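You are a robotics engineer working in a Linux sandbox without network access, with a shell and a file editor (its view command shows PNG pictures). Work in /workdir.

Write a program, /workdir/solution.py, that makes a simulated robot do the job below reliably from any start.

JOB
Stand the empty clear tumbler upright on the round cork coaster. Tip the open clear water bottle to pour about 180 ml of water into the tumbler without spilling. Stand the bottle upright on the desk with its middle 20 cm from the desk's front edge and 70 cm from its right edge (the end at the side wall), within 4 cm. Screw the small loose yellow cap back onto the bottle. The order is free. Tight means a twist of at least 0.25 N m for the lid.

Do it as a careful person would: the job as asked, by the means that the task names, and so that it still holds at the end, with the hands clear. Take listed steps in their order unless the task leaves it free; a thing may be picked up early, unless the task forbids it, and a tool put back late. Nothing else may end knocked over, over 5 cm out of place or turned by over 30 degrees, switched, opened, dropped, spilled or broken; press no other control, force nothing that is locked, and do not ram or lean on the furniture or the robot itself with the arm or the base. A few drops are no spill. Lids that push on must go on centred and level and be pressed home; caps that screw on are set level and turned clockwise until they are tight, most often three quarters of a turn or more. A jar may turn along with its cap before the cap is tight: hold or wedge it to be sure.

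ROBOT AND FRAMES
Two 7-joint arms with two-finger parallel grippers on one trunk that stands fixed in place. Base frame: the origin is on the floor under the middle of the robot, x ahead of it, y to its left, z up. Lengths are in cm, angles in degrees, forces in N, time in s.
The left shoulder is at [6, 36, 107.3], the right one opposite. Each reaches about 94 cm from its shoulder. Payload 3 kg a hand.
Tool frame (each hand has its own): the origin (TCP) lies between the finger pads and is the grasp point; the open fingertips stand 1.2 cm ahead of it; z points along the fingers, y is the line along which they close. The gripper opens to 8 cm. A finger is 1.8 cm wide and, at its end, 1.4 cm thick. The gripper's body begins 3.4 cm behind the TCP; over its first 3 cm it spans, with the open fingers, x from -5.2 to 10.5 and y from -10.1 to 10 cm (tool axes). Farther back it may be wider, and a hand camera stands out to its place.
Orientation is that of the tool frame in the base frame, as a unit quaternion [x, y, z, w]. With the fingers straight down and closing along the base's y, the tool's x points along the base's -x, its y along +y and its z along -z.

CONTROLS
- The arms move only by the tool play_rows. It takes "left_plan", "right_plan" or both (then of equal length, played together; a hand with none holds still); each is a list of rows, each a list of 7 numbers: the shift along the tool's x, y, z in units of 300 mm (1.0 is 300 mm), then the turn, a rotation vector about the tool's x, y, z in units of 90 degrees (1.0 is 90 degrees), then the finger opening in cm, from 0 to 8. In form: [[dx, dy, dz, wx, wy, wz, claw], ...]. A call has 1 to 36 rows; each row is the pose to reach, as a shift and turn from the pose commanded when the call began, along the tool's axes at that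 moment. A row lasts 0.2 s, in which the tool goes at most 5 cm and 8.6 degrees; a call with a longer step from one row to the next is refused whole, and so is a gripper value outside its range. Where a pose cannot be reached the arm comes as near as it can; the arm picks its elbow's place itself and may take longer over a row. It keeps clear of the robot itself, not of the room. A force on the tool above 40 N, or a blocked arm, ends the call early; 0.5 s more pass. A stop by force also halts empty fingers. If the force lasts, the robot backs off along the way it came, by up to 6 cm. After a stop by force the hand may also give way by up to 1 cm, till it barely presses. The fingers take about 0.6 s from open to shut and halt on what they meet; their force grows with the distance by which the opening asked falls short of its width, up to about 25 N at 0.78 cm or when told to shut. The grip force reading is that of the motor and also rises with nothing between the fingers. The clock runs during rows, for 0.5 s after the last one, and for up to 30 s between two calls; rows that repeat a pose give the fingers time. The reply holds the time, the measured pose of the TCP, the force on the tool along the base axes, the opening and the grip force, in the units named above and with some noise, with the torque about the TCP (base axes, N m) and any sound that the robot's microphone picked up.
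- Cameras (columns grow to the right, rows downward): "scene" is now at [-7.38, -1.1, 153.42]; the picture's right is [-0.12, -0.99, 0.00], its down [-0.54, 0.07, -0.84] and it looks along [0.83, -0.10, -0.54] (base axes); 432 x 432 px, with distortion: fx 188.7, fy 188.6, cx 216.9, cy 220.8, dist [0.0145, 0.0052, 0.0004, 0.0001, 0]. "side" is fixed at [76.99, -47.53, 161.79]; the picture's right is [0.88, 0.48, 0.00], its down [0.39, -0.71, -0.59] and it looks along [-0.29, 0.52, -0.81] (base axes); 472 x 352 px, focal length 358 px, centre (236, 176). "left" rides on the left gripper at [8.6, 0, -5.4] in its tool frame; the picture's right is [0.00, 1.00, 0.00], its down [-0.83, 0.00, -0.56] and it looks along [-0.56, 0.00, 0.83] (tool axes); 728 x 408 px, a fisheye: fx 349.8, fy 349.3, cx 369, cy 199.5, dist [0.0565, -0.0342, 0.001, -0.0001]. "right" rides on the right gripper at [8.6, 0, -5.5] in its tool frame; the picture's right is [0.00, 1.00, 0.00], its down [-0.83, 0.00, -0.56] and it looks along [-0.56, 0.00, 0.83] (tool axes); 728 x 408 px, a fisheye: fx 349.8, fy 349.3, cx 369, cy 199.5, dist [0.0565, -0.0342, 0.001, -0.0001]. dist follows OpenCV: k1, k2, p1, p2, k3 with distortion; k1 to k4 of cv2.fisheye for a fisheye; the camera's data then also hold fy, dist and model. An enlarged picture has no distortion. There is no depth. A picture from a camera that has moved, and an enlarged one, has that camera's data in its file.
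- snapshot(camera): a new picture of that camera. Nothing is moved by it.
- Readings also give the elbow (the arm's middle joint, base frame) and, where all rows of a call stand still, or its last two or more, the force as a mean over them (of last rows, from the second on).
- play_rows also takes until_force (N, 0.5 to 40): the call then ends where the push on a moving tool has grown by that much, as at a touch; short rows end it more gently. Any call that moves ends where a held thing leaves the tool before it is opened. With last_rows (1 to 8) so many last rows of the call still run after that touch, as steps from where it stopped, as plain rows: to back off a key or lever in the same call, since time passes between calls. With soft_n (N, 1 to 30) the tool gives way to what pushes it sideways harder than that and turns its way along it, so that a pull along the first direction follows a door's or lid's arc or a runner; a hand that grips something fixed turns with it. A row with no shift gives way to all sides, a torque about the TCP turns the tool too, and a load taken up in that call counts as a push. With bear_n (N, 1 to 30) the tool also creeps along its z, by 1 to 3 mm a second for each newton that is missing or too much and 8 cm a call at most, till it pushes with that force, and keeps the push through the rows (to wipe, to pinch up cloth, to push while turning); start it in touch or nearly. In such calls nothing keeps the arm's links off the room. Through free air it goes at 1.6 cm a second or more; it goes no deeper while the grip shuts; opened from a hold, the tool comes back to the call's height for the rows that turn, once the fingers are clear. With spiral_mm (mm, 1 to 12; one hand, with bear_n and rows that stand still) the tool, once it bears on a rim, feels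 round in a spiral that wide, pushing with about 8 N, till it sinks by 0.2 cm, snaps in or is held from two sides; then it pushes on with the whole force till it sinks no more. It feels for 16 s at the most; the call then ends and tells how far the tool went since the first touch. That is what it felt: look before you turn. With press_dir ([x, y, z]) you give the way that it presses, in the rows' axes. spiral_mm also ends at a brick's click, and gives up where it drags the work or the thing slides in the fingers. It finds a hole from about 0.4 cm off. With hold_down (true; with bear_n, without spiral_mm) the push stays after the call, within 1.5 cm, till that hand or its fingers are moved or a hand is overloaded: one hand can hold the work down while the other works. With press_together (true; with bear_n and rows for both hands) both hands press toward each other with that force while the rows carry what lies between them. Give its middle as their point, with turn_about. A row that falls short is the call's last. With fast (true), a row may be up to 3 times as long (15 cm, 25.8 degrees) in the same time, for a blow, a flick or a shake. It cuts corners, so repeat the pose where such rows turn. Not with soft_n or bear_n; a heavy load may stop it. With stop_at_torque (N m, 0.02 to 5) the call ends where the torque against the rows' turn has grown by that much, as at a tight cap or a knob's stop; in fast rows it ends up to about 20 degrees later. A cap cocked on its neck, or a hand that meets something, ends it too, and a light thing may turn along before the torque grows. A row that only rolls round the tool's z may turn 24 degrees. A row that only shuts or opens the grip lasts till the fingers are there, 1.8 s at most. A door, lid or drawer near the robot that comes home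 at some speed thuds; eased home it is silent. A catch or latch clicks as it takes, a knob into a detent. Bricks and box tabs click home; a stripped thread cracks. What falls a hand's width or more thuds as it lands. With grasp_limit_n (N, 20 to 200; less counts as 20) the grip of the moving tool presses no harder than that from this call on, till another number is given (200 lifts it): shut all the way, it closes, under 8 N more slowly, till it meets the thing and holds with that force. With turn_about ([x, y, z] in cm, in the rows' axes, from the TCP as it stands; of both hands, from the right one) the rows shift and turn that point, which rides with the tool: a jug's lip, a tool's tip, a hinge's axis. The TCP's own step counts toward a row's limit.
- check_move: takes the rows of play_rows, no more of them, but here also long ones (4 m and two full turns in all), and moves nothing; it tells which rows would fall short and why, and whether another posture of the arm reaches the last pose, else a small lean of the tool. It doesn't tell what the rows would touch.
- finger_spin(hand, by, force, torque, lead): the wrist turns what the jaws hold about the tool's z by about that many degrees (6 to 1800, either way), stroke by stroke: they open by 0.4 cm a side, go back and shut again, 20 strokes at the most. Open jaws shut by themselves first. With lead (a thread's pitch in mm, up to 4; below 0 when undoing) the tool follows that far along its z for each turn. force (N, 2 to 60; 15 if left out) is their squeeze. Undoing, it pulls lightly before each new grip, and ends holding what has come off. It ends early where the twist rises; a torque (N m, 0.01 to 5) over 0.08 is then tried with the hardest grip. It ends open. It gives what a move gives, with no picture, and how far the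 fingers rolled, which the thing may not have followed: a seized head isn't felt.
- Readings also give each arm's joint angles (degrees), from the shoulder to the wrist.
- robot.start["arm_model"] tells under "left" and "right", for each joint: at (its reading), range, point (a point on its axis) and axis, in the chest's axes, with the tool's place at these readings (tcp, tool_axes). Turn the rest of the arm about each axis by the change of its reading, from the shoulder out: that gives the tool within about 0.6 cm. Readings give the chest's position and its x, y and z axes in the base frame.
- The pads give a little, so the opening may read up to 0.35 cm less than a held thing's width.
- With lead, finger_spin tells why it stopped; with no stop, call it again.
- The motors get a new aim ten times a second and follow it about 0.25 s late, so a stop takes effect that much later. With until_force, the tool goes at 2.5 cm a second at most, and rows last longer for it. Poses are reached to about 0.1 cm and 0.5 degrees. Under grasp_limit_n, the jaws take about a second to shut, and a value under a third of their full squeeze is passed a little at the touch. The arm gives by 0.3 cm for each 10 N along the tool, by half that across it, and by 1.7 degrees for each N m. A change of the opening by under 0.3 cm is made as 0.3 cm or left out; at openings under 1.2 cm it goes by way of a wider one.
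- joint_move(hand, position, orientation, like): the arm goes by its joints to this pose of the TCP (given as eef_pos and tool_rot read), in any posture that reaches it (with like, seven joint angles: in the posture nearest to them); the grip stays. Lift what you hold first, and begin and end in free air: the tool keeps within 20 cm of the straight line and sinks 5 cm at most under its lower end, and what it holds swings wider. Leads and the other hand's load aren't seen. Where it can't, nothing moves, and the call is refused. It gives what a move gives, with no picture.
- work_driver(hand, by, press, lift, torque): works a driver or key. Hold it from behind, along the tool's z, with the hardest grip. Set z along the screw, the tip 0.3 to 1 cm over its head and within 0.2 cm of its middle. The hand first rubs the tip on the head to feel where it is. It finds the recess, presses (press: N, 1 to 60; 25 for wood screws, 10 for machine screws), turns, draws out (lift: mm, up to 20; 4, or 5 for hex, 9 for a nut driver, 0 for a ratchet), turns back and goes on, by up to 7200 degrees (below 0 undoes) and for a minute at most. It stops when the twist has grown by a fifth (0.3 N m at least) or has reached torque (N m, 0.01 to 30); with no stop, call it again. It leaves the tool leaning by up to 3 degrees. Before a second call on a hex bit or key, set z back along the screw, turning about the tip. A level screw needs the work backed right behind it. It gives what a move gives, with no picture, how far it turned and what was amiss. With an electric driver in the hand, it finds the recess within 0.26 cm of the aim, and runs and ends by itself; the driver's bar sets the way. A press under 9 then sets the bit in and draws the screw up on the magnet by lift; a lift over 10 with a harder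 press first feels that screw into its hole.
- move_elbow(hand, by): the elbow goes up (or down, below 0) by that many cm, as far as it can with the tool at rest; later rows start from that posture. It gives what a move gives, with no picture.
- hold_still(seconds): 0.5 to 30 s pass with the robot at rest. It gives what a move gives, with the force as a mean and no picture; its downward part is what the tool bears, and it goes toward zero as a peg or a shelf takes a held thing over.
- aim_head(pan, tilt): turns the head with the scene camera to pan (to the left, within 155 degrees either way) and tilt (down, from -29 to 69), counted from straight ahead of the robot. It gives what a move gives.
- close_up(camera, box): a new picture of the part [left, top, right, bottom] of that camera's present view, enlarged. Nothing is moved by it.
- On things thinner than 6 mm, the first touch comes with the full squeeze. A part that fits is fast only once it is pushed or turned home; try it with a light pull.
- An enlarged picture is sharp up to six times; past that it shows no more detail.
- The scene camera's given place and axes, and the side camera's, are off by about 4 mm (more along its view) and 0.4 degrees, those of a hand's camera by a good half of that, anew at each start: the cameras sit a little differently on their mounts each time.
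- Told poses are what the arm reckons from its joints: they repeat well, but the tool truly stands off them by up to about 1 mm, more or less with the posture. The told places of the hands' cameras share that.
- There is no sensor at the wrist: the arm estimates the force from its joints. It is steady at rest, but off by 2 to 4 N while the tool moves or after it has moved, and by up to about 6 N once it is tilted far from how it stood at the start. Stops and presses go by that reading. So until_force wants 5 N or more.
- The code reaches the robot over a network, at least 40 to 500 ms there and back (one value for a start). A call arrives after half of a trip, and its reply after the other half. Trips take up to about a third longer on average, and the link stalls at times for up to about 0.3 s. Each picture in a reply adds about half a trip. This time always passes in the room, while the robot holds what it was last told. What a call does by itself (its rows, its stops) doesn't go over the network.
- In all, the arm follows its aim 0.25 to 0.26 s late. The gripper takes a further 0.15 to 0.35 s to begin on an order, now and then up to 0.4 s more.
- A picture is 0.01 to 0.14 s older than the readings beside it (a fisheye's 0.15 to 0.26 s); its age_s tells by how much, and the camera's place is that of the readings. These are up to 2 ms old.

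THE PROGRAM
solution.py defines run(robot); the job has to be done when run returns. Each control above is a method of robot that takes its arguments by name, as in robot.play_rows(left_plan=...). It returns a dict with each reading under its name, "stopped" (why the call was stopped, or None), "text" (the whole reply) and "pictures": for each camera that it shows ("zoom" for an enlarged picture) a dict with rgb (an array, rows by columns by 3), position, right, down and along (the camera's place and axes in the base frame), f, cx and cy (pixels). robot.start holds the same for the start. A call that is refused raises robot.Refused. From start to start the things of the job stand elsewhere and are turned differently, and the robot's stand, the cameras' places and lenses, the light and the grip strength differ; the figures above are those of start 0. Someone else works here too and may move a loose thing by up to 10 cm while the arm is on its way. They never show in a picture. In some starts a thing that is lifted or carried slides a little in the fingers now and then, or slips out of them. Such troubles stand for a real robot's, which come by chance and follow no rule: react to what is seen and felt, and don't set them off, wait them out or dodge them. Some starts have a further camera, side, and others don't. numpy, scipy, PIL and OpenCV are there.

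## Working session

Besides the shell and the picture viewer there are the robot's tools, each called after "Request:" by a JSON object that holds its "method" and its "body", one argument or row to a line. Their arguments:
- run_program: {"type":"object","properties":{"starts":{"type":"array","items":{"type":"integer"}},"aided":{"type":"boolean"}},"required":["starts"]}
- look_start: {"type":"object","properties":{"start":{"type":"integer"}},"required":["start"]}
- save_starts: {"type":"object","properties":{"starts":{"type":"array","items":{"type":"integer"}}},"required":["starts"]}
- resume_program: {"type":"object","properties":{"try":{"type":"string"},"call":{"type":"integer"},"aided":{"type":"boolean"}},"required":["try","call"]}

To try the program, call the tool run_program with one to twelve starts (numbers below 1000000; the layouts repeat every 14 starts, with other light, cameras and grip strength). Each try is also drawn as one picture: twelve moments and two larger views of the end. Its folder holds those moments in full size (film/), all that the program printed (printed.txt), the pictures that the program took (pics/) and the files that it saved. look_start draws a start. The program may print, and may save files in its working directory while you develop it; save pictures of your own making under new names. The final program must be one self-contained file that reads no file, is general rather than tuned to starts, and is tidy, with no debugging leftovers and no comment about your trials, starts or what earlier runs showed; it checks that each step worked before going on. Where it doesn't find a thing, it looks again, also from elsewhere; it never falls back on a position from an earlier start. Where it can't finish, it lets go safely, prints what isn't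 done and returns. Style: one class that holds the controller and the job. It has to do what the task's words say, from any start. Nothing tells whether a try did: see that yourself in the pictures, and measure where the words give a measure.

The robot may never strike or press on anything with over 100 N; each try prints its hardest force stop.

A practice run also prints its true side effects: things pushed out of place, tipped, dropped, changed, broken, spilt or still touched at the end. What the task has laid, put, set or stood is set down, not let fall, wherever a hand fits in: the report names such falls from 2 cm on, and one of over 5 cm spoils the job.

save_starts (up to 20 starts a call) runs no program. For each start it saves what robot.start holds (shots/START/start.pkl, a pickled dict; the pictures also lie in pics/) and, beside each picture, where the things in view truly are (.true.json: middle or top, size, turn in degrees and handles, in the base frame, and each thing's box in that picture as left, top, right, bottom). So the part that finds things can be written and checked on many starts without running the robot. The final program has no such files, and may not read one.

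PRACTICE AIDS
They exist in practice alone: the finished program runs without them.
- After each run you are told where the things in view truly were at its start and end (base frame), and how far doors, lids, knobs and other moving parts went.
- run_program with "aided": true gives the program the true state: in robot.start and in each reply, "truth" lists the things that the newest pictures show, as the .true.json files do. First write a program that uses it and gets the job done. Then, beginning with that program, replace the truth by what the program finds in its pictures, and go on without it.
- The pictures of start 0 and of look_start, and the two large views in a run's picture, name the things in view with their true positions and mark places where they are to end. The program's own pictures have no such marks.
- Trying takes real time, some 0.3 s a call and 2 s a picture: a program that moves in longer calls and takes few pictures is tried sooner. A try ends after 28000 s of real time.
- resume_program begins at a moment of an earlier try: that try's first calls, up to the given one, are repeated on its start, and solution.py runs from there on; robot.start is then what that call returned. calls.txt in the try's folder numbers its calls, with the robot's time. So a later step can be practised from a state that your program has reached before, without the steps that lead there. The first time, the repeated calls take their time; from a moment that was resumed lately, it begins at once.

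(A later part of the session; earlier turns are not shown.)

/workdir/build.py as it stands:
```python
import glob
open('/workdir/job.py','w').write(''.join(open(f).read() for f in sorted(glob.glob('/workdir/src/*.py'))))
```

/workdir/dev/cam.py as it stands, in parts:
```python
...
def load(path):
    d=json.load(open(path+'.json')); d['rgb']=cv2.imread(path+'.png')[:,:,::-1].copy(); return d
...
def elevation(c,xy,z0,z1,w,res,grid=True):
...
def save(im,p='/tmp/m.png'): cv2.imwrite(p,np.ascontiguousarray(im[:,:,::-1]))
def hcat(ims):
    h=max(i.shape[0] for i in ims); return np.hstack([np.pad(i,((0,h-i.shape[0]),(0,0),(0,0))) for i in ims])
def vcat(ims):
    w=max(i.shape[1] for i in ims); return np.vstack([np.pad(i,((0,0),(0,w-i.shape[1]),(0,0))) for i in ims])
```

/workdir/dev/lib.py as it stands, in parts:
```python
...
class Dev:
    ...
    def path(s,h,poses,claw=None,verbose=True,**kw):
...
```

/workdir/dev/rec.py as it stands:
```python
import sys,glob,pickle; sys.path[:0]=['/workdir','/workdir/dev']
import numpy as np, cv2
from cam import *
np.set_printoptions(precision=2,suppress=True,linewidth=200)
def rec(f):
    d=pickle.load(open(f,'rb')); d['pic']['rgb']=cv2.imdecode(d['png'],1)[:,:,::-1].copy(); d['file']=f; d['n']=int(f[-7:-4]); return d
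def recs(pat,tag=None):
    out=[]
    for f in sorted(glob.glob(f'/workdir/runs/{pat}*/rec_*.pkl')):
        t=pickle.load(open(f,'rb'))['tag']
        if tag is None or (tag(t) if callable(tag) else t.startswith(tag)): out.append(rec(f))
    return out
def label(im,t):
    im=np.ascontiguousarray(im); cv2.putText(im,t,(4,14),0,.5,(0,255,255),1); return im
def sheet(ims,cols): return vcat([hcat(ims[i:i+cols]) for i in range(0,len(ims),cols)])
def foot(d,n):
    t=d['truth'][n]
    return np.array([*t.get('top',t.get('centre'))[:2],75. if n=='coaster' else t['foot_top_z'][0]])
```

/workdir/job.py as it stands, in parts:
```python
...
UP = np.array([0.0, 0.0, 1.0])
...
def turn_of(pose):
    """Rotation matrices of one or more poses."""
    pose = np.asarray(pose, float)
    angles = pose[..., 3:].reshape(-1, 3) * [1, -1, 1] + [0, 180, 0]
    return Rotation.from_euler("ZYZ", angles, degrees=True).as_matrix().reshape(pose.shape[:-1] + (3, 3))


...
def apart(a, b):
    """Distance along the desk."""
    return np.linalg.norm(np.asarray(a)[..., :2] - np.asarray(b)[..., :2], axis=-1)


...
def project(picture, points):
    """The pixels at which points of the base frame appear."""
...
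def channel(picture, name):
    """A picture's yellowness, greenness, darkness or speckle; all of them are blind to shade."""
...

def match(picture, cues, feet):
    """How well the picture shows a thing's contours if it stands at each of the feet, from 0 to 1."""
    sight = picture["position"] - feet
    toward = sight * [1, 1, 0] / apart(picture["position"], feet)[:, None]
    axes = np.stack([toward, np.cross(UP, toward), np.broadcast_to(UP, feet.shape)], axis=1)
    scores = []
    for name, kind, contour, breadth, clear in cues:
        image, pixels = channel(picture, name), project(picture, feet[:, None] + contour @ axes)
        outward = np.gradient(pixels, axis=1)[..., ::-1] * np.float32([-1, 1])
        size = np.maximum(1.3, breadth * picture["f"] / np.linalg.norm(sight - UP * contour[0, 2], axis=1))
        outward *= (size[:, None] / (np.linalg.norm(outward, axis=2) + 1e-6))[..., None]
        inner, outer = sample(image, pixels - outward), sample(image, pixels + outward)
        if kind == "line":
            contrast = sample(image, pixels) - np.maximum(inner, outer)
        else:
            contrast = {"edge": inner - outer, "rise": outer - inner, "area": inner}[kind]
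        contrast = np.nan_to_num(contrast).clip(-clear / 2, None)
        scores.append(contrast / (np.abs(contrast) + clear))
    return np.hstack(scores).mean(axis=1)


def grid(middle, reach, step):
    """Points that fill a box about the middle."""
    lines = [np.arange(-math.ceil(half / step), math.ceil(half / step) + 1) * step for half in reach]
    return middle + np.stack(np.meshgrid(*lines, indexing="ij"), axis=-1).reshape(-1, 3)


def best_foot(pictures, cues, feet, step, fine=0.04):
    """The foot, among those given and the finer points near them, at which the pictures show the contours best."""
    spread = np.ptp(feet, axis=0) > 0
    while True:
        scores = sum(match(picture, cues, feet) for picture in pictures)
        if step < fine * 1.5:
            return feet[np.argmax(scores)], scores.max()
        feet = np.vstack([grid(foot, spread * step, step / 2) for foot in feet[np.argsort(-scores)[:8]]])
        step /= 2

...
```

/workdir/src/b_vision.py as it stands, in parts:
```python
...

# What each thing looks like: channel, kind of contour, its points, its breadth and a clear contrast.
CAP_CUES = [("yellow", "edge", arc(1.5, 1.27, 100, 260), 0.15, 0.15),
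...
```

View /tmp/m.png

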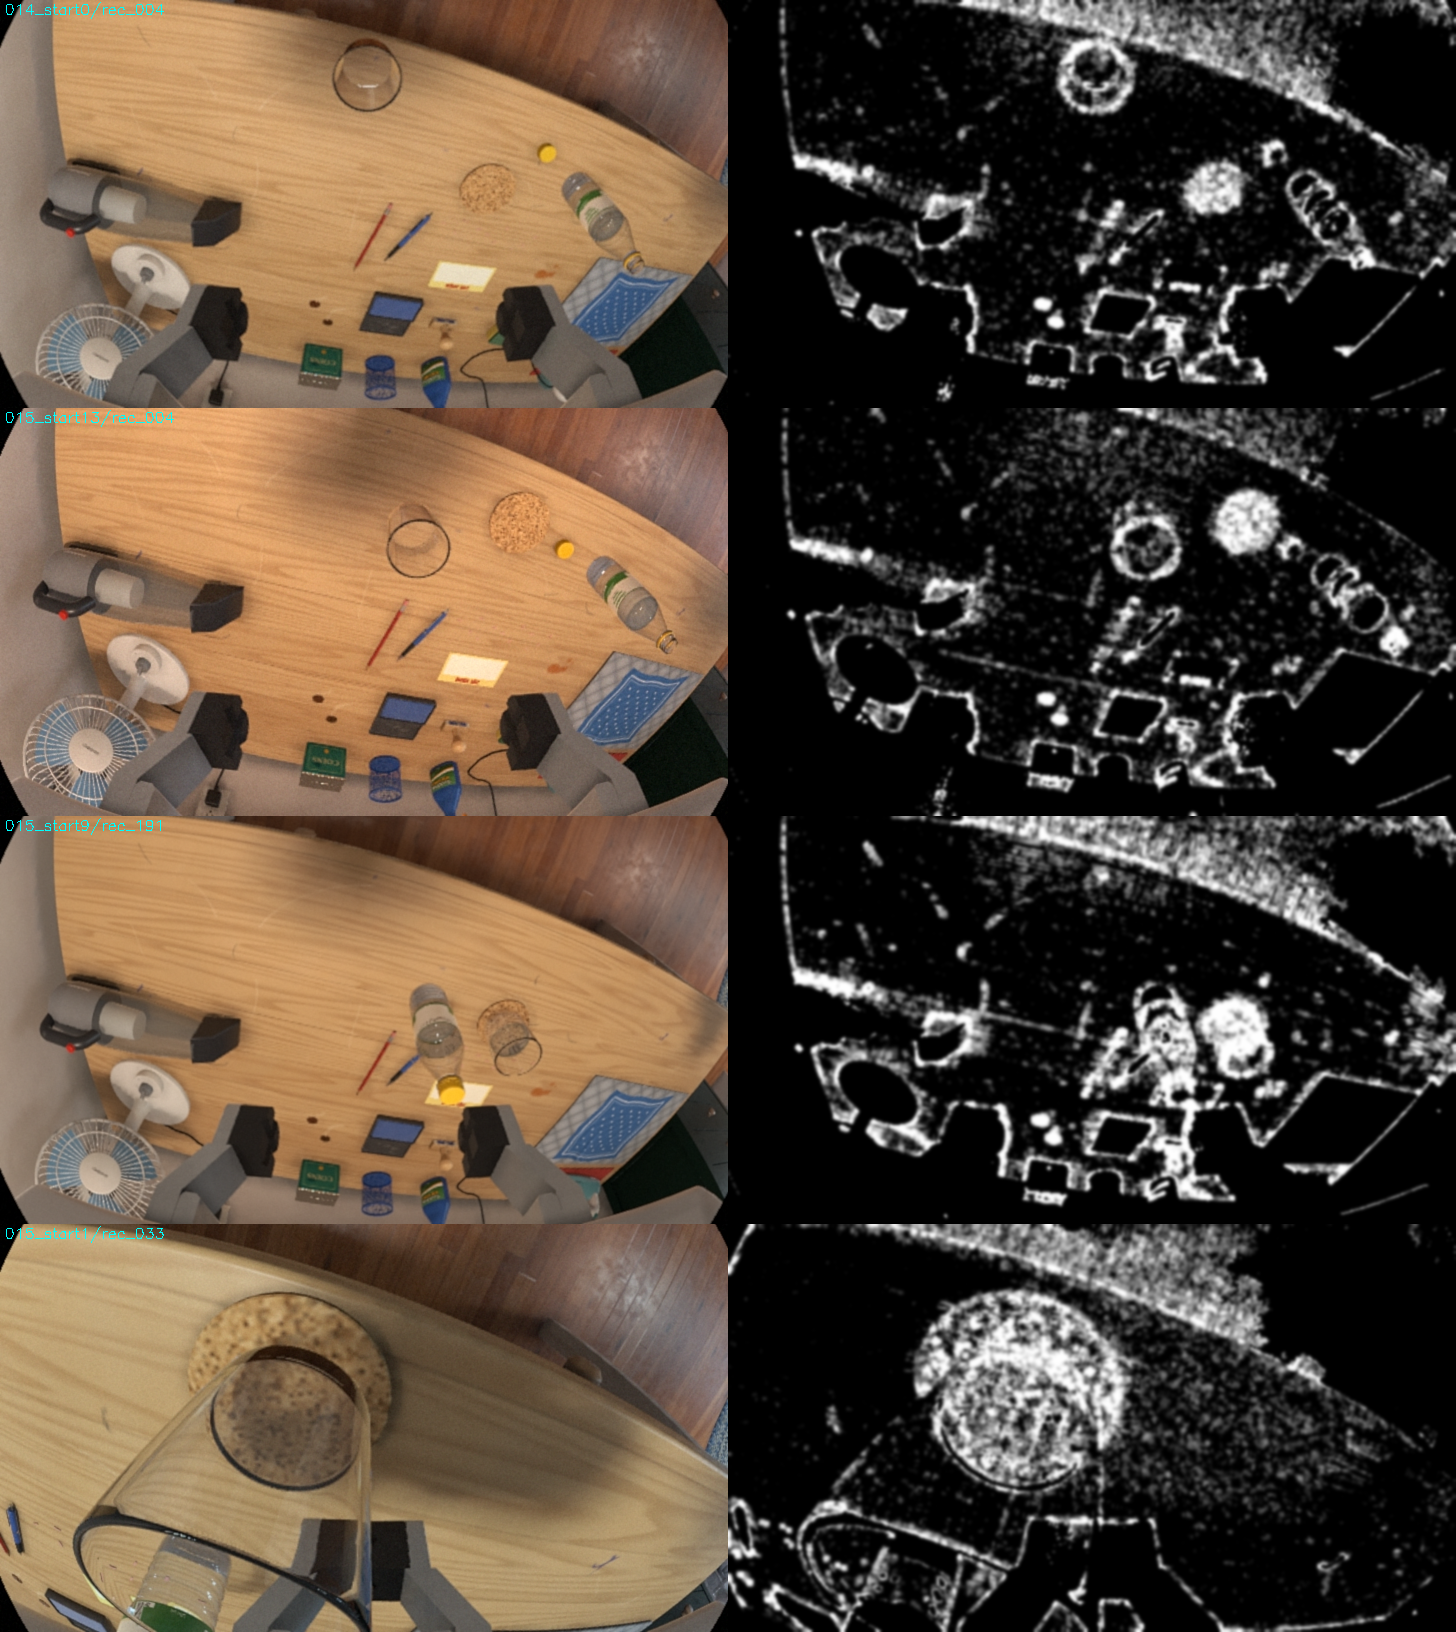

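```bash
cd /workdir; cat > /tmp/v.py <<'EOF'
import sys; sys.path.insert(0,'/workdir/dev')
from rec import *
ims=[]
for s in (0,1,2,3,5,9):
  for h in ('right',):
    p=load(f'/workdir/shots/{s}/pics/000_{h}')
    a=p['rgb'][265:385,160:280]; b=p['rgb'][265:385,460:580]
    ims.append(label(cv2.resize(np.hstack([a,b]),None,fx=3,fy=3,interpolation=cv2.INTER_CUBIC),f"{s} {p['cx']} {p['cy']} {p['f']}"))
save(sheet(ims,2))
print({k:v for k,v in p.items() if k!='rgb'})
EOF
python /tmp/v.py
```

```text
{'position': [50.92, -18.19, 123.47], 'right': [0.0023, 1.0, -0.0], 'down': [0.8271, -0.0019, 0.562], 'along': [0.562, -0.0013, -0.8271], 'f': 349.8, 'cx': 369.0, 'cy': 199.5, 'fy': 349.3, 'dist': [0.0565, -0.0342, 0.001, -0.0001], 'model': 'fisheye', 'age_s': 0.178}
```

View /tmp/m.png

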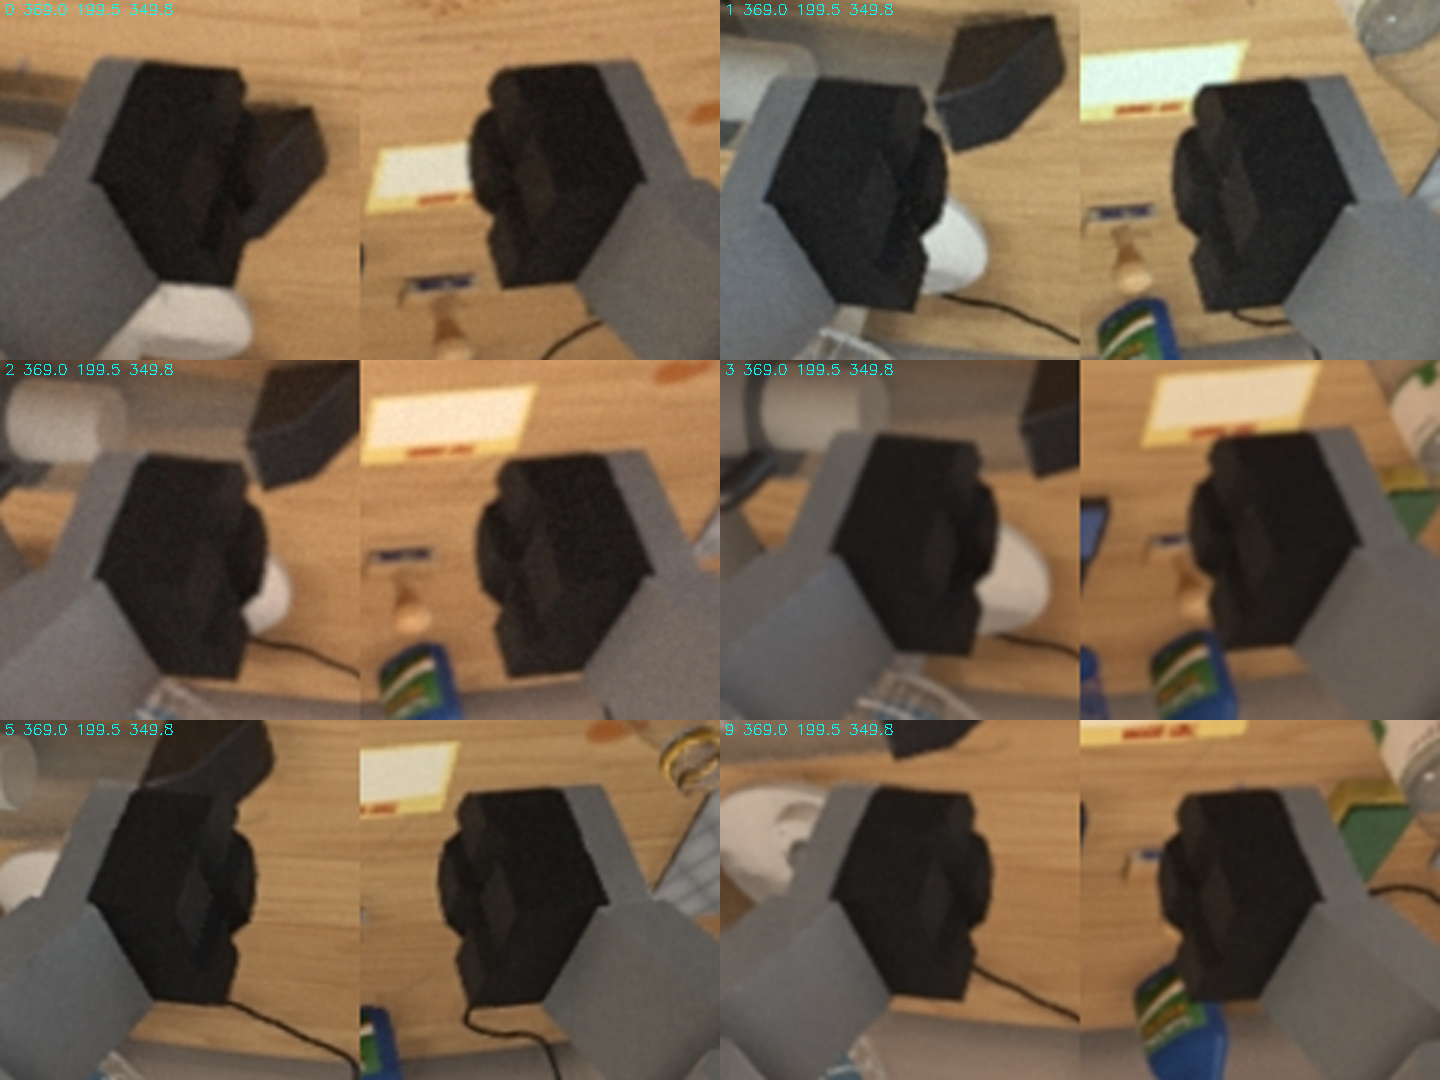

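```bash
cd /workdir; cat > /tmp/v.py <<'EOF'
import sys; sys.path.insert(0,'/workdir/dev')
from rec import *
from scipy.spatial.transform import Rotation
from scipy.optimize import least_squares
for s in range(0,20,3):
    st=pickle.load(open(f'/workdir/shots/{s}/start.pkl','rb'))
    for h in ('left','right'):
        p=st['pictures'][h]; R=Rotation.from_quat(st[h+'_tool_rot']).as_matrix(); t=np.array(st[h+'_eef_pos'])
        print(s,h,R.T@(np.array(p['position'])-t),R.T@p['along'],R.T@p['right'],p['f'],p['cx'],st[h+'_opening'],end=' | ')
    print()
st=pickle.load(open(f'/workdir/shots/0/start.pkl','rb')); h='right'
p=st['pictures'][h]; R=Rotation.from_quat(st[h+'_tool_rot']).as_matrix(); t=np.array(st[h+'_eef_pos'])
def un(px,x):
    r=least_squares(lambda v: project(p,t+R@[x,v[0],v[1]])-px,[4*np.sign(px[0]-369),0]); return r.x
L=[(140,63),(93,180),(160,281)]; Rr=[(598,63),(643,182),(577,283)]
for x in (.9,):
    print([un(np.array([160+(u+.5)/3-.5,265+(v+.5)/3-.5]),x) for u,v in L],[un(np.array([460+(u-360+.5)/3-.5,265+(v+.5)/3-.5]),x) for u,v in Rr])
EOF
python /tmp/v.py
```

```text
0 left [ 8.5  -0.05 -5.68] [-0.56  0.    0.83] [ 0.  1. -0.] 349.8 369.0 7.99 | 0 right [ 8.6   0.09 -5.54] [-0.56  0.    0.83] [ 0.  1. -0.] 349.8 369.0 7.99 | 
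3 left [ 8.56  0.06 -5.67] [-0.56  0.    0.83] [ 0.  1. -0.] 349.8 369.0 8.02 | 3 right [ 8.64 -0.08 -5.52] [-0.56  0.    0.83] [-0.  1. -0.] 349.8 369.0 8.02 | 
6 left [ 8.55 -0.09 -5.65] [-0.56 -0.    0.83] [-0.  1.  0.] 349.8 369.0 7.99 | 6 right [ 8.57  0.14 -5.52] [-0.56 -0.    0.83] [-0.  1.  0.] 349.8 369.0 7.99 | 
9 left [ 8.63  0.02 -5.66] [-0.56 -0.    0.83] [-0.  1. -0.] 349.8 369.0 7.99 | 9 right [ 8.47 -0.05 -5.53] [-0.56 -0.    0.83] [-0.  1.  0.] 349.8 369.0 7.99 | 
12 left [ 8.57 -0.07 -5.64] [-0.56 -0.    0.83] [-0.  1. -0.] 349.8 369.0 7.99 | 12 right [ 8.53  0.05 -5.52] [-0.56  0.    0.83] [-0.  1. -0.] 349.8 369.0 7.99 | 
15 left [ 8.48 -0.01 -5.62] [-0.56 -0.    0.83] [-0.  1. -0.] 349.8 369.0 8.0 | 15 right [ 8.66  0.01 -5.52] [-0.56 -0.    0.83] [-0.  1.  0.] 349.8 369.0 8.0 | 
18 left [ 8.65  0.   -5.63] [-0.56  0.    0.83] [ 0.  1. -0.] 349.8 369.0 7.99 | 18 right [ 8.5  -0.01 -5.49] [-0.56  0.    0.83] [ 0.  1. -0.] 349.8 369.0 7.99 | 
[array([-4.87,  1.12]), array([-4.85, -0.37]), array([-3.85, -1.35])] [array([5.32, 1.1 ]), array([ 5.24, -0.43]), array([ 4.23, -1.4 ])]
```

```bash
cd /workdir; cat > /tmp/v.py <<'EOF'
import sys; sys.path.insert(0,'/workdir/dev')
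from rec import *
from scipy.spatial.transform import Rotation
np.set_printoptions(precision=3)
for d in recs('015_start13',lambda t:t.startswith(('survey','look'))):
    st=d['state']; h=d['camera']; p=d['pic']
    if h+'_tool_rot' not in st: print(st.keys()); break
    R=Rotation.from_quat(st[h+'_tool_rot']).as_matrix(); t=np.array(st[h+'_eef_pos'])
    print(d['n'],h,R.T@(np.array(p['position'])-t),R.T@p['along'],R.T@p['right'],st[h+'_opening'],d['pose'][h], t-d['pose'][h][:3])
EOF
python /tmp/v.py
```

```text
dict_keys(['stopped', 'taken'])
```

```bash
cd /workdir; cat > /tmp/v.py <<'EOF'
import sys; sys.path.insert(0,'/workdir/dev')
from rec import *
from job import *
np.set_printoptions(precision=3)
for d in recs('015_start13',lambda t:t.startswith(('survey','look'))):
    st=d['state']; h=d['camera']; p=d['pic']
    R=turn_of(d['pose'][h]); t=d['pose'][h][:3]
    print(d['n'],h,R.T@(np.array(p['position'])-t),R.T@p['along'],R.T@p['right'],d['claw'][h],d['pose'][h].round())
print(d['state'],{k:v for k,v in p.items() if k!='rgb'})
EOF
python /tmp/v.py; grep -m3 -n "eef" runs/014_start0/calls.txt | head; head -5 runs/014_start0/calls.txt | cut -c1-300
```

```text
3 left [ 8.597  0.015 -5.73 ] [-0.561 -0.     0.828] [0.002 1.    0.001] 8.0 [ 60.  30. 120. -15.   0.   0.]
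4 right [ 8.472 -0.09  -5.52 ] [-0.563  0.002  0.827] [ 0.002  1.    -0.001] 8.0 [ 60. -24. 118.  15.   0.   0.]
7 right [ 8.554 -0.148 -5.52 ] [-0.56   0.001  0.829] [ 0.003  1.    -0.   ] 5.0 [64.  8. 86. 80.  0.  0.]
9 right [ 8.576 -0.141 -5.54 ] [-0.56   0.002  0.829] [0.003 1.    0.   ] 5.0 [64. 10. 79. 80.  0.  0.]
21 left [ 8.616  0.01  -5.72 ] [-0.561 -0.     0.828] [0.002 1.    0.001] 8.0 [ 60.  30. 120. -15.   0.   0.]
24 right [ 8.666 -0.069 -5.52 ] [-0.562 -0.     0.827] [0.003 1.    0.002] 3.4 [ 64. -15.  95.  80.   0.   0.]
26 right [ 8.618 -0.051 -5.55 ] [-0.562 -0.     0.827] [0.003 1.    0.002] 3.4 [ 64. -15.  87.  80.   0.   0.]
31 left [ 8.609  0.023 -5.72 ] [-0.561 -0.     0.828] [0.002 1.    0.001] 8.0 [ 60.  30. 120. -15.   0.   0.]
33 right [ 8.576 -0.12  -5.458] [-0.563 -0.003  0.827] [-0.006  1.    -0.001] 0.0 [59.  1. 84. 80.  0.  0.]
40 right [ 8.537 -0.094 -5.51 ] [-0.558  0.001  0.83 ] [ 0.002  1.    -0.   ] 3.4 [59.  1. 97. 80.  0.  0.]
42 right [ 8.357 -0.049 -5.52 ] [-0.562  0.004  0.827] [ 0.005  1.    -0.001] 3.4 [ 60. -24. 118.  15.   0.   0.]
47 left [ 8.75   0.049 -5.543] [-0.559  0.001  0.829] [0.003 1.    0.001] 8.0 [ 56.  29.  95. -45.  90. 180.]
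49 left [ 8.77  -0.007 -5.561] [-0.559  0.001  0.829] [0.003 1.    0.001] 8.0 [ 60.  25.  83. -45.  90. 180.]
54 right [ 8.494 -0.075 -5.506] [-0.557 -0.     0.83 ] [0.002 1.    0.002] 3.4 [ 54. -10.  91.  50.  40.   0.]
91 right [ 8.461 -0.072 -5.43 ] [-0.565 -0.     0.825] [0.005 1.    0.004] 5.0 [ 67. -36.  86.  10.   0.   0.]
93 right [ 8.496 -0.096 -5.55 ] [-0.564  0.007  0.826] [ 0.005  1.    -0.005] 5.0 [ 67. -36.  79.  10.   0.   0.]
127 right [ 8.52  -0.061 -5.44 ] [-0.563  0.001  0.827] [-0.     1.    -0.001] 6.0 [ 63.  14. 109.  10.   0.   0.]
129 right [ 8.434 -0.036 -5.56 ] [-0.563  0.001  0.827] [-0.     1.    -0.001] 6.0 [ 63.  14. 100.  10.   0.   0.]
142 right [ 8.53  -0.079 -5.5  ] [-0.562  0.005  0.827] [ 0.002  1.    -0.004] 6.0 [ 73.  -9. 109.  10.   0.   0.]
144 left [ 8.77  -0.014 -5.586] [-0.56  -0.     0.829] [-0.  1.  0.] 8.0 [ 66.  34. 116. -45.  90. 180.]
145 right [ 8.536 -0.135 -5.48 ] [-0.565  0.004  0.825] [ 0.007  1.    -0.001] 6.0 [ 60. -24. 118.  15.   0.   0.]
{'stopped': None, 'taken': ''} {'position': array([ 51.79, -26.34, 123.48]), 'right': array([-0.266,  0.964,  0.001]), 'down': array([0.796, 0.219, 0.565]), 'along': array([ 0.544,  0.15 , -0.825]), 'f': 349.8, 'cx': 369.0, 'cy': 199.5, 'fy': 349.3, 'dist': array([ 0.057, -0.034,  0.001, -0.   ]), 'model': 'fisheye', 'age_s': 0.205}
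1 1.9 s play_rows
2 3.4 s play_rows
3 3.5 s snapshot
4 3.8 s snapshot
5 8.3 s play_rows
```

```bash
cd /workdir; python - <<'EOF'
import re
p='/workdir/src/b_vision.py'; s=open(p).read()
s=s.replace('''def match(picture, cues, feet):
    """How well the picture shows a thing's contours if it stands at each of the feet, from 0 to 1."""
    sight = picture["position"] - feet
    toward = sight * [1, 1, 0] / apart(picture["position"], feet)[:, None]
    axes = np.stack([toward, np.cross(UP, toward), np.broadcast_to(UP, feet.shape)], axis=1)
    scores = []
    for name, kind, contour, breadth, clear in cues:
        image, pixels = channel(picture, name), project(picture, feet[:, None] + contour @ axes)
        outward = np.gradient(pixels, axis=1)[..., ::-1] * np.float32([-1, 1])
        size = np.maximum(1.3, breadth * picture["f"] / np.linalg.norm(sight - UP * contour[0, 2], axis=1))
''','''def match(picture, cues, feet, axes=None):
    """How well the picture shows a thing's contours if it stands at each of the feet, from 0 to 1."""
    if axes is None:
        toward = (picture["position"] - feet) * [1, 1, 0] / apart(picture["position"], feet)[:, None]
        axes = np.stack([toward, np.cross(UP, toward), np.broadcast_to(UP, feet.shape)], axis=1)
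    scores = []
    for name, kind, contour, breadth, clear in cues:
        points = feet[:, None] + contour @ axes
        image, pixels = channel(picture, name), project(picture, points)
        outward = np.gradient(pixels, axis=1)[..., ::-1] * np.float32([-1, 1])
        size = np.maximum(1.3, breadth * picture["f"] / np.linalg.norm(picture["position"] - points[:, 0], axis=1))
''')
s=s.replace("def best_foot(pictures, cues, feet, step, fine=0.04):","def best_foot(pictures, cues, feet, step, fine=0.04, axes=None):").replace("match(picture, cues, feet) for","match(picture, cues, feet, axes) for")
open(p,'w').write(s)
EOF
python build.py; cat > /tmp/v.py <<'EOF'
import sys; sys.path.insert(0,'/workdir/dev')
from rec import *
from job import *
import time
np.set_printoptions(precision=2)
V=np.array([[.9,5.07,1.0],[.9,5.05,-.4],[.9,4.04,-1.37]])
def seg(a,b): return np.linspace(a,b,12)[1:-1]
def cues(V):
    out=[]
    for side in (1,-1):
        W=V*[1,side,1]
        for a,b in zip(W[:-1],W[1:]): out.append(("dark","edge",seg(a,b)[::-side],.05,1.0))
    return out
O=[]
for s in range(20):
    st=pickle.load(open(f'/workdir/shots/{s}/start.pkl','rb'))
    for h in ('left','right'):
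        p=st['pictures'][h]; R=Rotation.from_quat(st[h+'_tool_rot']).as_matrix(); t=np.array(st[h+'_eef_pos']); t0=time.time()
        f,sc=best_foot([p],cues(V),grid(t,(.9,.9,.9),.075),.075,.01,R.T)
        o=R.T@(f-t); O.append(np.r_[o,R.T@(p['position']-f)]); print(s,h,o,R.T@(p['position']-f),'%.2f %.1fs'%(sc,time.time()-t0),end=' | ')
    print()
O=np.array(O); print(O.mean(0),O.std(0))
EOF
python /tmp/v.py
```

```text
0 left [-0.09  0.03 -0.08] [ 8.59 -0.08 -5.6 ] 0.50 0.1s | 0 right [0.04 0.2  0.04] [ 8.56 -0.11 -5.57] 0.48 0.1s | 
1 left [-0.39 -0.13 -0.16] [ 8.91  0.19 -5.54] 0.47 0.1s | 1 right [ 0.23 -0.26 -0.31] [ 8.42  0.2  -5.23] 0.50 0.1s | 
2 left [-0.26 -0.08 -0.68] [ 8.78 -0.01 -5.  ] 0.50 0.1s | 2 right [-0.19  0.22 -0.22] [ 8.77 -0.15 -5.3 ] 0.47 0.1s | 
3 left [ 0.1  -0.07 -0.39] [ 8.46  0.14 -5.28] 0.50 0.1s | 3 right [-0.18  0.11  0.13] [ 8.82 -0.19 -5.65] 0.46 0.1s | 
4 left [-0.13  0.07 -0.03] [ 8.74 -0.01 -5.59] 0.52 0.1s | 4 right [-0.03  0.02  0.08] [ 8.56 -0.09 -5.56] 0.47 0.1s | 
5 left [ 0.   -0.3  -0.25] [ 8.51  0.29 -5.41] 0.50 0.1s | 5 right [-0.22 -0.04  0.23] [ 8.87  0.11 -5.74] 0.50 0.1s | 
6 left [-0.27 -0.26 -0.35] [ 8.82  0.17 -5.3 ] 0.50 0.1s | 6 right [-0.21  0.3   0.2 ] [ 8.78 -0.16 -5.72] 0.50 0.1s | 
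7 left [-0.29  0.08  0.06] [ 8.81 -0.04 -5.75] 0.47 0.1s | 7 right [-0.02 -0.1  -0.38] [ 8.66  0.04 -5.15] 0.46 0.1s | 
8 left [ 0.21  0.03 -0.44] [ 8.41 -0.02 -5.18] 0.51 0.1s | 8 right [ 0.19 -0.11 -0.22] [ 8.3   0.09 -5.32] 0.49 0.1s | 
9 left [-0.02 -0.25 -0.54] [ 8.65  0.27 -5.12] 0.50 0.1s | 9 right [-0.62 -0.07  0.4 ] [ 9.09  0.03 -5.93] 0.46 0.1s | 
10 left [-0.34 -0.27 -0.05] [ 8.96  0.23 -5.63] 0.49 0.1s | 10 right [-0.67  0.31  0.54] [ 9.12 -0.28 -6.07] 0.46 0.1s | 
11 left [ 0.07 -0.01 -0.53] [ 8.53 -0.02 -5.12] 0.50 0.1s | 11 right [-0.29  0.16 -0.14] [ 8.78 -0.11 -5.4 ] 0.52 0.1s | 
12 left [-0.38  0.13  0.08] [ 8.95 -0.2  -5.72] 0.47 0.1s | 12 right [-0.42  0.28  0.23] [ 8.95 -0.23 -5.75] 0.44 0.1s | 
13 left [-0.27  0.1   0.07] [ 8.9  -0.1  -5.75] 0.50 0.1s | 13 right [ 0.07  0.16 -0.08] [ 8.41 -0.2  -5.45] 0.49 0.1s | 
14 left [ 0.07  0.14 -0.15] [ 8.5  -0.06 -5.51] 0.51 0.1s | 14 right [-0.38  0.22 -0.02] [ 8.96 -0.3  -5.5 ] 0.49 0.1s | 
15 left [-0.46  0.01 -0.1 ] [ 8.94 -0.02 -5.52] 0.49 0.1s | 15 right [ 0.1  -0.03  0.22] [ 8.56  0.04 -5.74] 0.50 0.1s | 
16 left [-0.31  0.09 -0.47] [ 8.87 -0.04 -5.18] 0.50 0.1s | 16 right [-0.03 -0.14 -0.06] [ 8.62  0.04 -5.44] 0.50 0.1s | 
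17 left [-0.41 -0.16  0.42] [ 9.04  0.15 -6.09] 0.46 0.1s | 17 right [-0.44  0.06  0.31] [ 8.91 -0.06 -5.85] 0.48 0.1s | 
18 left [ 0.14  0.14 -0.36] [ 8.51 -0.14 -5.28] 0.50 0.1s | 18 right [-0.32 -0.06  0.08] [ 8.82  0.05 -5.57] 0.49 0.1s | 
19 left [ 0.07  0.   -0.32] [ 8.56 -0.03 -5.32] 0.51 0.1s | 19 right [-0.34  0.17 -0.18] [ 8.82 -0.13 -5.34] 0.49 0.1s | 
[-0.17  0.02 -0.09  8.73 -0.02 -5.5 ] [0.23 0.16 0.28 0.21 0.15 0.26]
```

```bash
cd /workdir
python - <<'EOF'
p='/workdir/src/b_vision.py'; s=open(p).read()
s=s.replace('''# What each thing''','''# The border between each open finger and its black pad, in the tool frame
PAD_BORDER = np.array([[0.73, 5.07, 0.91], [0.73, 5.05, -0.49], [0.73, 4.04, -1.46]])
PAD_CUES = [("dark", "edge", np.linspace(*PAD_BORDER[i:i + 2], 12)[1:-1][::-side] * [1, side, 1], 0.05, 1.0)
            for side in (1, -1) for i in (0, 1)]
# What each thing''')
open(p,'w').write(s)
p='/workdir/dev/rec.py'; s=open(p).read()
s+='''
_cal={}
def calib(d):
    """corrects the camera place of a record made without calibration"""
    import job
    from scipy.spatial.transform import Rotation
    if d.get('calibrated') or d['camera'] not in ('left','right'): return d
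    n=int(d['file'].split('_start')[1].split('/')[0]); h=d['camera']
    if (n,h) not in _cal:
        st=pickle.load(open(f'/workdir/shots/{n}/start.pkl','rb')); R=Rotation.from_quat(st[h+'_tool_rot']).as_matrix(); t=np.array(st[h+'_eef_pos'])
        f,sc=job.best_foot([st['pictures'][h]],job.PAD_CUES,job.grid(t,(.9,.9,.9),.075),.075,.01,R.T); _cal[n,h]=R.T@(t-f)
    d['pic']['position']=d['pic']['position']+job.turn_of(d['pose'][h])@_cal[n,h]; d['calibrated']=True; return d
'''
s=s.replace("d['n']=int(f[-7:-4]); return d","d['n']=int(f[-7:-4]); return calib(d)")
open(p,'w').write(s)
EOF
python build.py; export OMP_NUM_THREADS=1; python dev/evalv.py '01[45]' cap | grep -v '<<<' | cut -c1-100; python dev/evalv.py '01[45]' tumbler | grep 'look tum' | cut -c1-120
```

```text
014_start0/rec_003  l survey       d 58 px[249. 131.] err[-0.01 -0.06] s0.58 false0.30@[83.  9.]
014_start0/rec_004  r survey       d 61 px[544. 151.] err[-0.14  0.06] s0.63 false0.32@[98. 33.]
014_start0/rec_007  r look cap     d 18 px[372. 107.] err[0.11 0.06] s0.71 false0.33@[78. 29.]
014_start0/rec_009  r look cap     d 12 px[371. 211.] err[0.11 0.19] s0.71 false0.23@[99. 31.]
014_start0/rec_027  r look cap     d 19 px[371. 149.] err[0.09 0.11] s0.66 false0.25@[ 87. -10.]
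014_start0/rec_029  r look cap     d 13 px[373. 231.] err[0.12 0.11] s0.69 false0.28@[86. -9.]
014_start0/rec_043  r look cap     d 18 px[277.  23.] err[0.21 0.11] s0.58 false0.25@[87. -5.]
014_start0/rec_047  r look cap     d 19 px[371. 148.] err[0.14 0.07] s0.68 false0.36@[87. -5.]
014_start0/rec_049  r look cap     d 13 px[374. 232.] err[0.14 0.17] s0.71 false0.33@[93. -6.]
014_start0/rec_061  l look         d 87 px[ 94. 209.] err[-0.12 -0.28] s0.64 false0.31@[83.  9.]
014_start0/rec_071  l look         d 87 px[ 94. 209.] err[-0.16 -0.31] s0.63 false0.30@[83.  9.]
014_start0/rec_136  r look cap     d 19 px[369. 151.] err[-0.06  0.03] s0.67 false0.40@[ 89. -12.]
014_start0/rec_138  r look cap     d 13 px[370. 235.] err[0.   0.06] s0.70 false0.33@[90. -3.]
015_start1/rec_003  l survey       d 62 px[220. 152.] err[-0.19  0.14] s0.54 false0.28@[ 99. -20.]
015_start1/rec_004  r survey       d 58 px[509. 152.] err[ 0.16 -0.45] s0.62 false0.28@[82. 11.]
015_start1/rec_007  r look cap     d 19 px[364. 151.] err[ 0.   -0.07] s0.70 false0.26@[91.  0.]
015_start1/rec_009  r look cap     d 13 px[362. 239.] err[-0.06  0.02] s0.73 false0.20@[83. 28.]
015_start1/rec_021  l look         d 88 px[ 94. 210.] err[-0.34  0.28] s0.61 false0.27@[81.  8.]
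015_start1/rec_031  l look         d 88 px[ 94. 210.] err[-0.31  0.16] s0.58 false0.32@[ 78. -49.]
015_start1/rec_095  r look cap     d 18 px[363. 152.] err[ 0.   -0.06] s0.69 false0.30@[ 91. -11.]
015_start1/rec_097  r look cap     d 13 px[361. 238.] err[-0.06  0.  ] s0.73 false0.25@[ 83. -17.]
015_start13/rec_007 r look cap     d 20 px[379. 177.] err[ 0.09 -0.29] s0.71 false0.30@[68. 29.]
015_start13/rec_009 r look cap     d 13 px[376. 236.] err[ 0.12 -0.32] s0.74 false0.21@[67. 22.]
015_start13/rec_021 l look         d 86 px[ 84. 192.] err[-0.28  0.06] s0.61 false0.23@[84. -8.]
015_start13/rec_042 r look         d 52 px[275.  75.] err[0.   0.09] s0.61 false0.27@[88. 34.]
015_start13/rec_091 r look cap     d 19 px[374. 149.] err[-0.09 -0.06] s0.68 false0.45@[ 85. -10.]
015_start13/rec_093 r look cap     d 13 px[374. 233.] err[-0.06 -0.09] s0.72 false0.29@[ 80. -10.]
015_start2/rec_007  r look cap     d 18 px[373. 114.] err[ 0.03 -0.07] s0.70 false0.22@[101.  28.]
015_start2/rec_009  r look cap     d 12 px[373. 220.] err[ 0.   -0.04] s0.73 false0.29@[94. -3.]
015_start2/rec_021  l look         d 88 px[104. 226.] err[-0.21 -0.28] s0.62 false0.30@[93. -3.]
015_start2/rec_112  r look cap     d 19 px[367. 157.] err[-0.11 -0.03] s0.66 false0.31@[ 99. -20.]
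015_start2/rec_114  r look cap     d 13 px[370. 245.] err[-0.02 -0.03] s0.70 false0.33@[84. -7.]
015_start9/rec_003  l survey       d 58 px[260. 141.] err[-0.22 -0.32] s0.60 false0.29@[96. 21.]
015_start9/rec_004  r survey       d 63 px[545. 165.] err[ 0.16 -0.16] s0.65 false0.29@[99. 33.]
015_start9/rec_007  r look cap     d 19 px[371. 157.] err[-0.09 -0.07] s0.68 false0.22@[101.  10.]
015_start9/rec_009  r look cap     d 14 px[368. 240.] err[-0.06 -0.04] s0.71 false0.23@[87. 32.]
015_start9/rec_023  r look cap     d 32 px[111. 253.] err[-0.16 -0.14] s0.67 false0.22@[101.   7.]
015_start9/rec_027  r look cap     d 20 px[369. 155.] err[-0.03 -0.02] s0.68 false0.28@[97. 33.]
015_start9/rec_029  r look cap     d 14 px[368. 239.] err[-0.03 -0.02] s0.71 false0.28@[87. -8.]
015_start9/rec_042  l look         d 94 px[ 94. 238.] err[-0.35 -0.69] s0.62 false0.29@[96. 21.]
015_start9/rec_056  l look         d 94 px[ 94. 238.] err[-0.32 -0.78] s0.65 false0.31@[96. 20.]
015_start9/rec_139  r look cap     d 19 px[367. 159.] err[-0.16 -0.03] s0.69 false0.46@[95. -4.]
015_start9/rec_141  r look cap     d 14 px[367. 240.] err[-0.1  0. ] s0.73 false0.35@[ 89. -12.]
014_start0/rec_064  r look tumbler d 27 px[300. 151.] err[0.06 0.04] s0.56 false0.18@[ 93. -14.]
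014_start0/rec_066  r look tumbler d 19 px[262. 265.] err[0.15 0.04] s0.46 false0.28@[ 84. -19.]
014_start0/rec_080  r look tumbler d 28 px[313. 150.] err[ 0.08 -0.03] s0.52 false0.30@[101.  17.]
014_start0/rec_094  r look tumbler d 27 px[372. 212.] err[-1.86 -1.69] s0.23 false0.30@[68.  2.] <<<
015_start1/rec_024  r look tumbler d 27 px[294. 152.] err[ 0.05 -0.01] s0.54 false0.17@[82. 14.]
015_start1/rec_026  r look tumbler d 19 px[252. 268.] err[-0.01 -0.01] s0.37 false0.22@[83. -0.]
015_start1/rec_040  r look tumbler d 27 px[304. 153.] err[-0.11 -0.11] s0.73 false0.28@[93. -3.]
015_start1/rec_054  r look tumbler d 26 px[365. 212.] err[0.21 0.33] s0.25 false0.33@[92. 15.] <<<
015_start13/rec_024 r look tumbler d 27 px[304. 155.] err[ 0.   -0.24] s0.71 false0.13@[93. 13.]
015_start13/rec_026 r look tumbler d 19 px[265. 268.] err[ 0.03 -0.33] s0.44 false0.27@[ 86. -14.]
015_start13/rec_040 r look tumbler d 28 px[315. 132.] err[-0.07 -0.22] s0.70 false0.22@[68. 27.]
015_start13/rec_054 r look tumbler d 27 px[373. 214.] err[0.09 0.06] s0.25 false0.20@[76.  1.] <<<
015_start2/rec_024  r look tumbler d 26 px[445. 123.] err[-0.05 -0.04] s0.60 false0.12@[ 80. -12.]
015_start2/rec_026  r look tumbler d 19 px[485. 260.] err[-0.02  0.02] s0.47 false0.20@[83.  1.]
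015_start2/rec_039  r look tumbler d 26 px[435. 126.] err[-0.23  0.12] s0.64 false0.17@[104.  14.]
015_start2/rec_053  r look tumbler d 27 px[371. 218.] err[-1.17 -3.04] s0.17 false0.19@[ 88. -20.] <<<
015_start2/rec_075  r look tumbler d 27 px[371. 215.] err[-1.08 -2.72] s0.19 false0.18@[ 89. -20.] <<<
015_start9/rec_045  r look tumbler d 27 px[323. 139.] err[-0.04 -0.07] s0.64 false0.26@[ 93. -14.]
015_start9/rec_049  r look tumbler d 27 px[439. 125.] err[-0.01 -0.01] s0.69 false0.21@[ 94. -16.]
015_start9/rec_051  r look tumbler d 19 px[474. 258.] err[-0.01 -0.1 ] s0.46 false0.25@[83. -9.]
015_start9/rec_065  r look tumbler d 27 px[430. 122.] err[-0.02 -0.05] s0.67 false0.13@[99. 20.]
015_start9/rec_079  r look tumbler d 27 px[370. 217.] err[ 0.04 -0.24] s0.28 false0.19@[76. -9.] <<<
015_start9/rec_101  r look tumbler d 27 px[370. 218.] err[ 0.17 -0.3 ] s0.14 false0.19@[87.  4.] <<<
```

```bash
cd /workdir; cat > /tmp/v.py <<'EOF'
import sys; sys.path.insert(0,'/workdir/dev')
from rec import *
fs=['014_start0/rec_094','015_start1/rec_054','015_start13/rec_054','015_start2/rec_053','015_start9/rec_079','015_start9/rec_101']
ims=[label(rec(f'/workdir/runs/{f}.pkl')['pic']['rgb'],f) for f in fs]
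save(sheet(ims,2))
EOF
python /tmp/v.py
```

```text
(no output)
```

View /tmp/m.png

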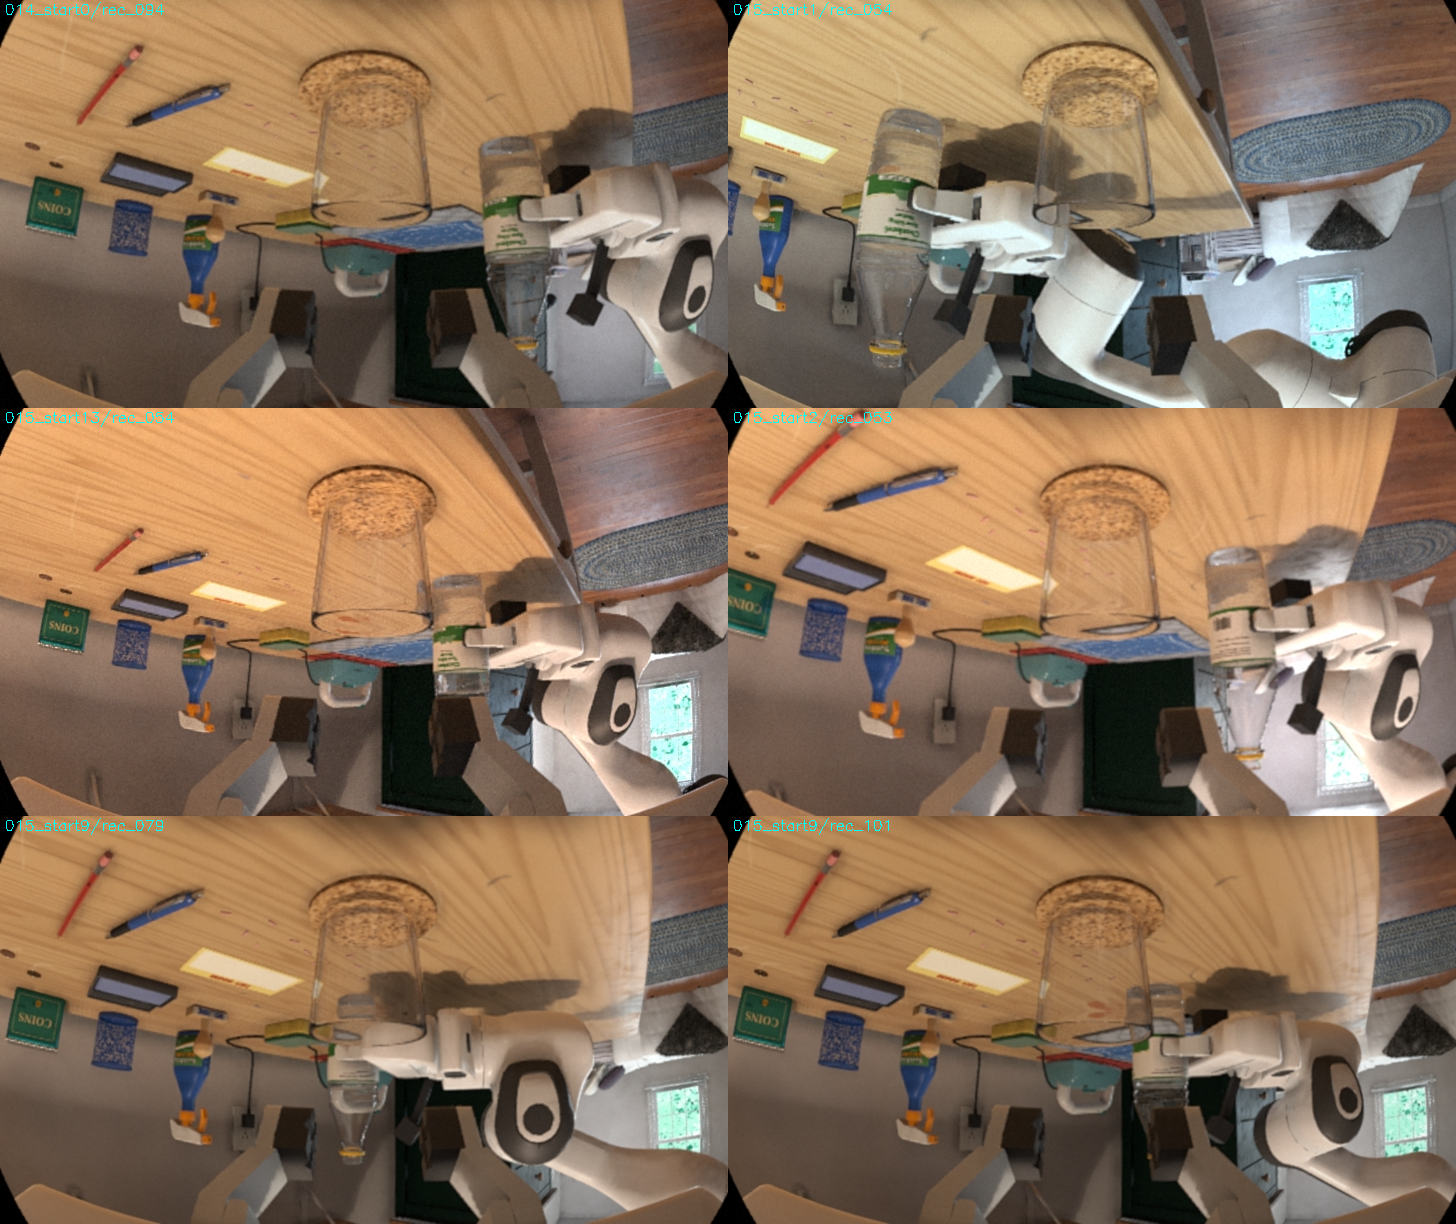

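```bash
cd /workdir; cat > /tmp/v.py <<'EOF'
import sys; sys.path.insert(0,'/workdir/dev')
from rec import *
rows=[]
for run in ('014_start0','015_start1','015_start13','015_start2','015_start9'):
    R=recs(run,lambda t:t.startswith('pour ') )
    print(run,[(d['tag'],d['pic']['rgb'].shape) for d in R][:2],len(R),R[0]['pic']['f'])
    ims=[]
    for d in R:
        if d['tag'] in ('pour 0','pour 80','pour 82','pour 84','pour 86','pour 88.01','pour end'):
            f=foot(d,'tumbler'); ims.append(label(elevation(d['pic'],f[:2],73.5,88,5.5,.05),d['tag']))
    rows.append(hcat(ims))
save(vcat(rows))
EOF
python /tmp/v.py
```

```text
014_start0 [('pour 0', (728, 728, 3)), ('pour 55', (728, 728, 3))] 15 892.4
015_start1 [('pour 0', (728, 728, 3)), ('pour 55', (728, 728, 3))] 26 892.9
015_start13 [('pour 0', (728, 728, 3)), ('pour 55', (728, 728, 3))] 13 893.8
015_start2 [('pour 0', (728, 728, 3)), ('pour 55', (728, 728, 3))] 13 891.4
015_start9 [('pour 0', (728, 728, 3)), ('pour 55', (728, 728, 3))] 13 893.8
```

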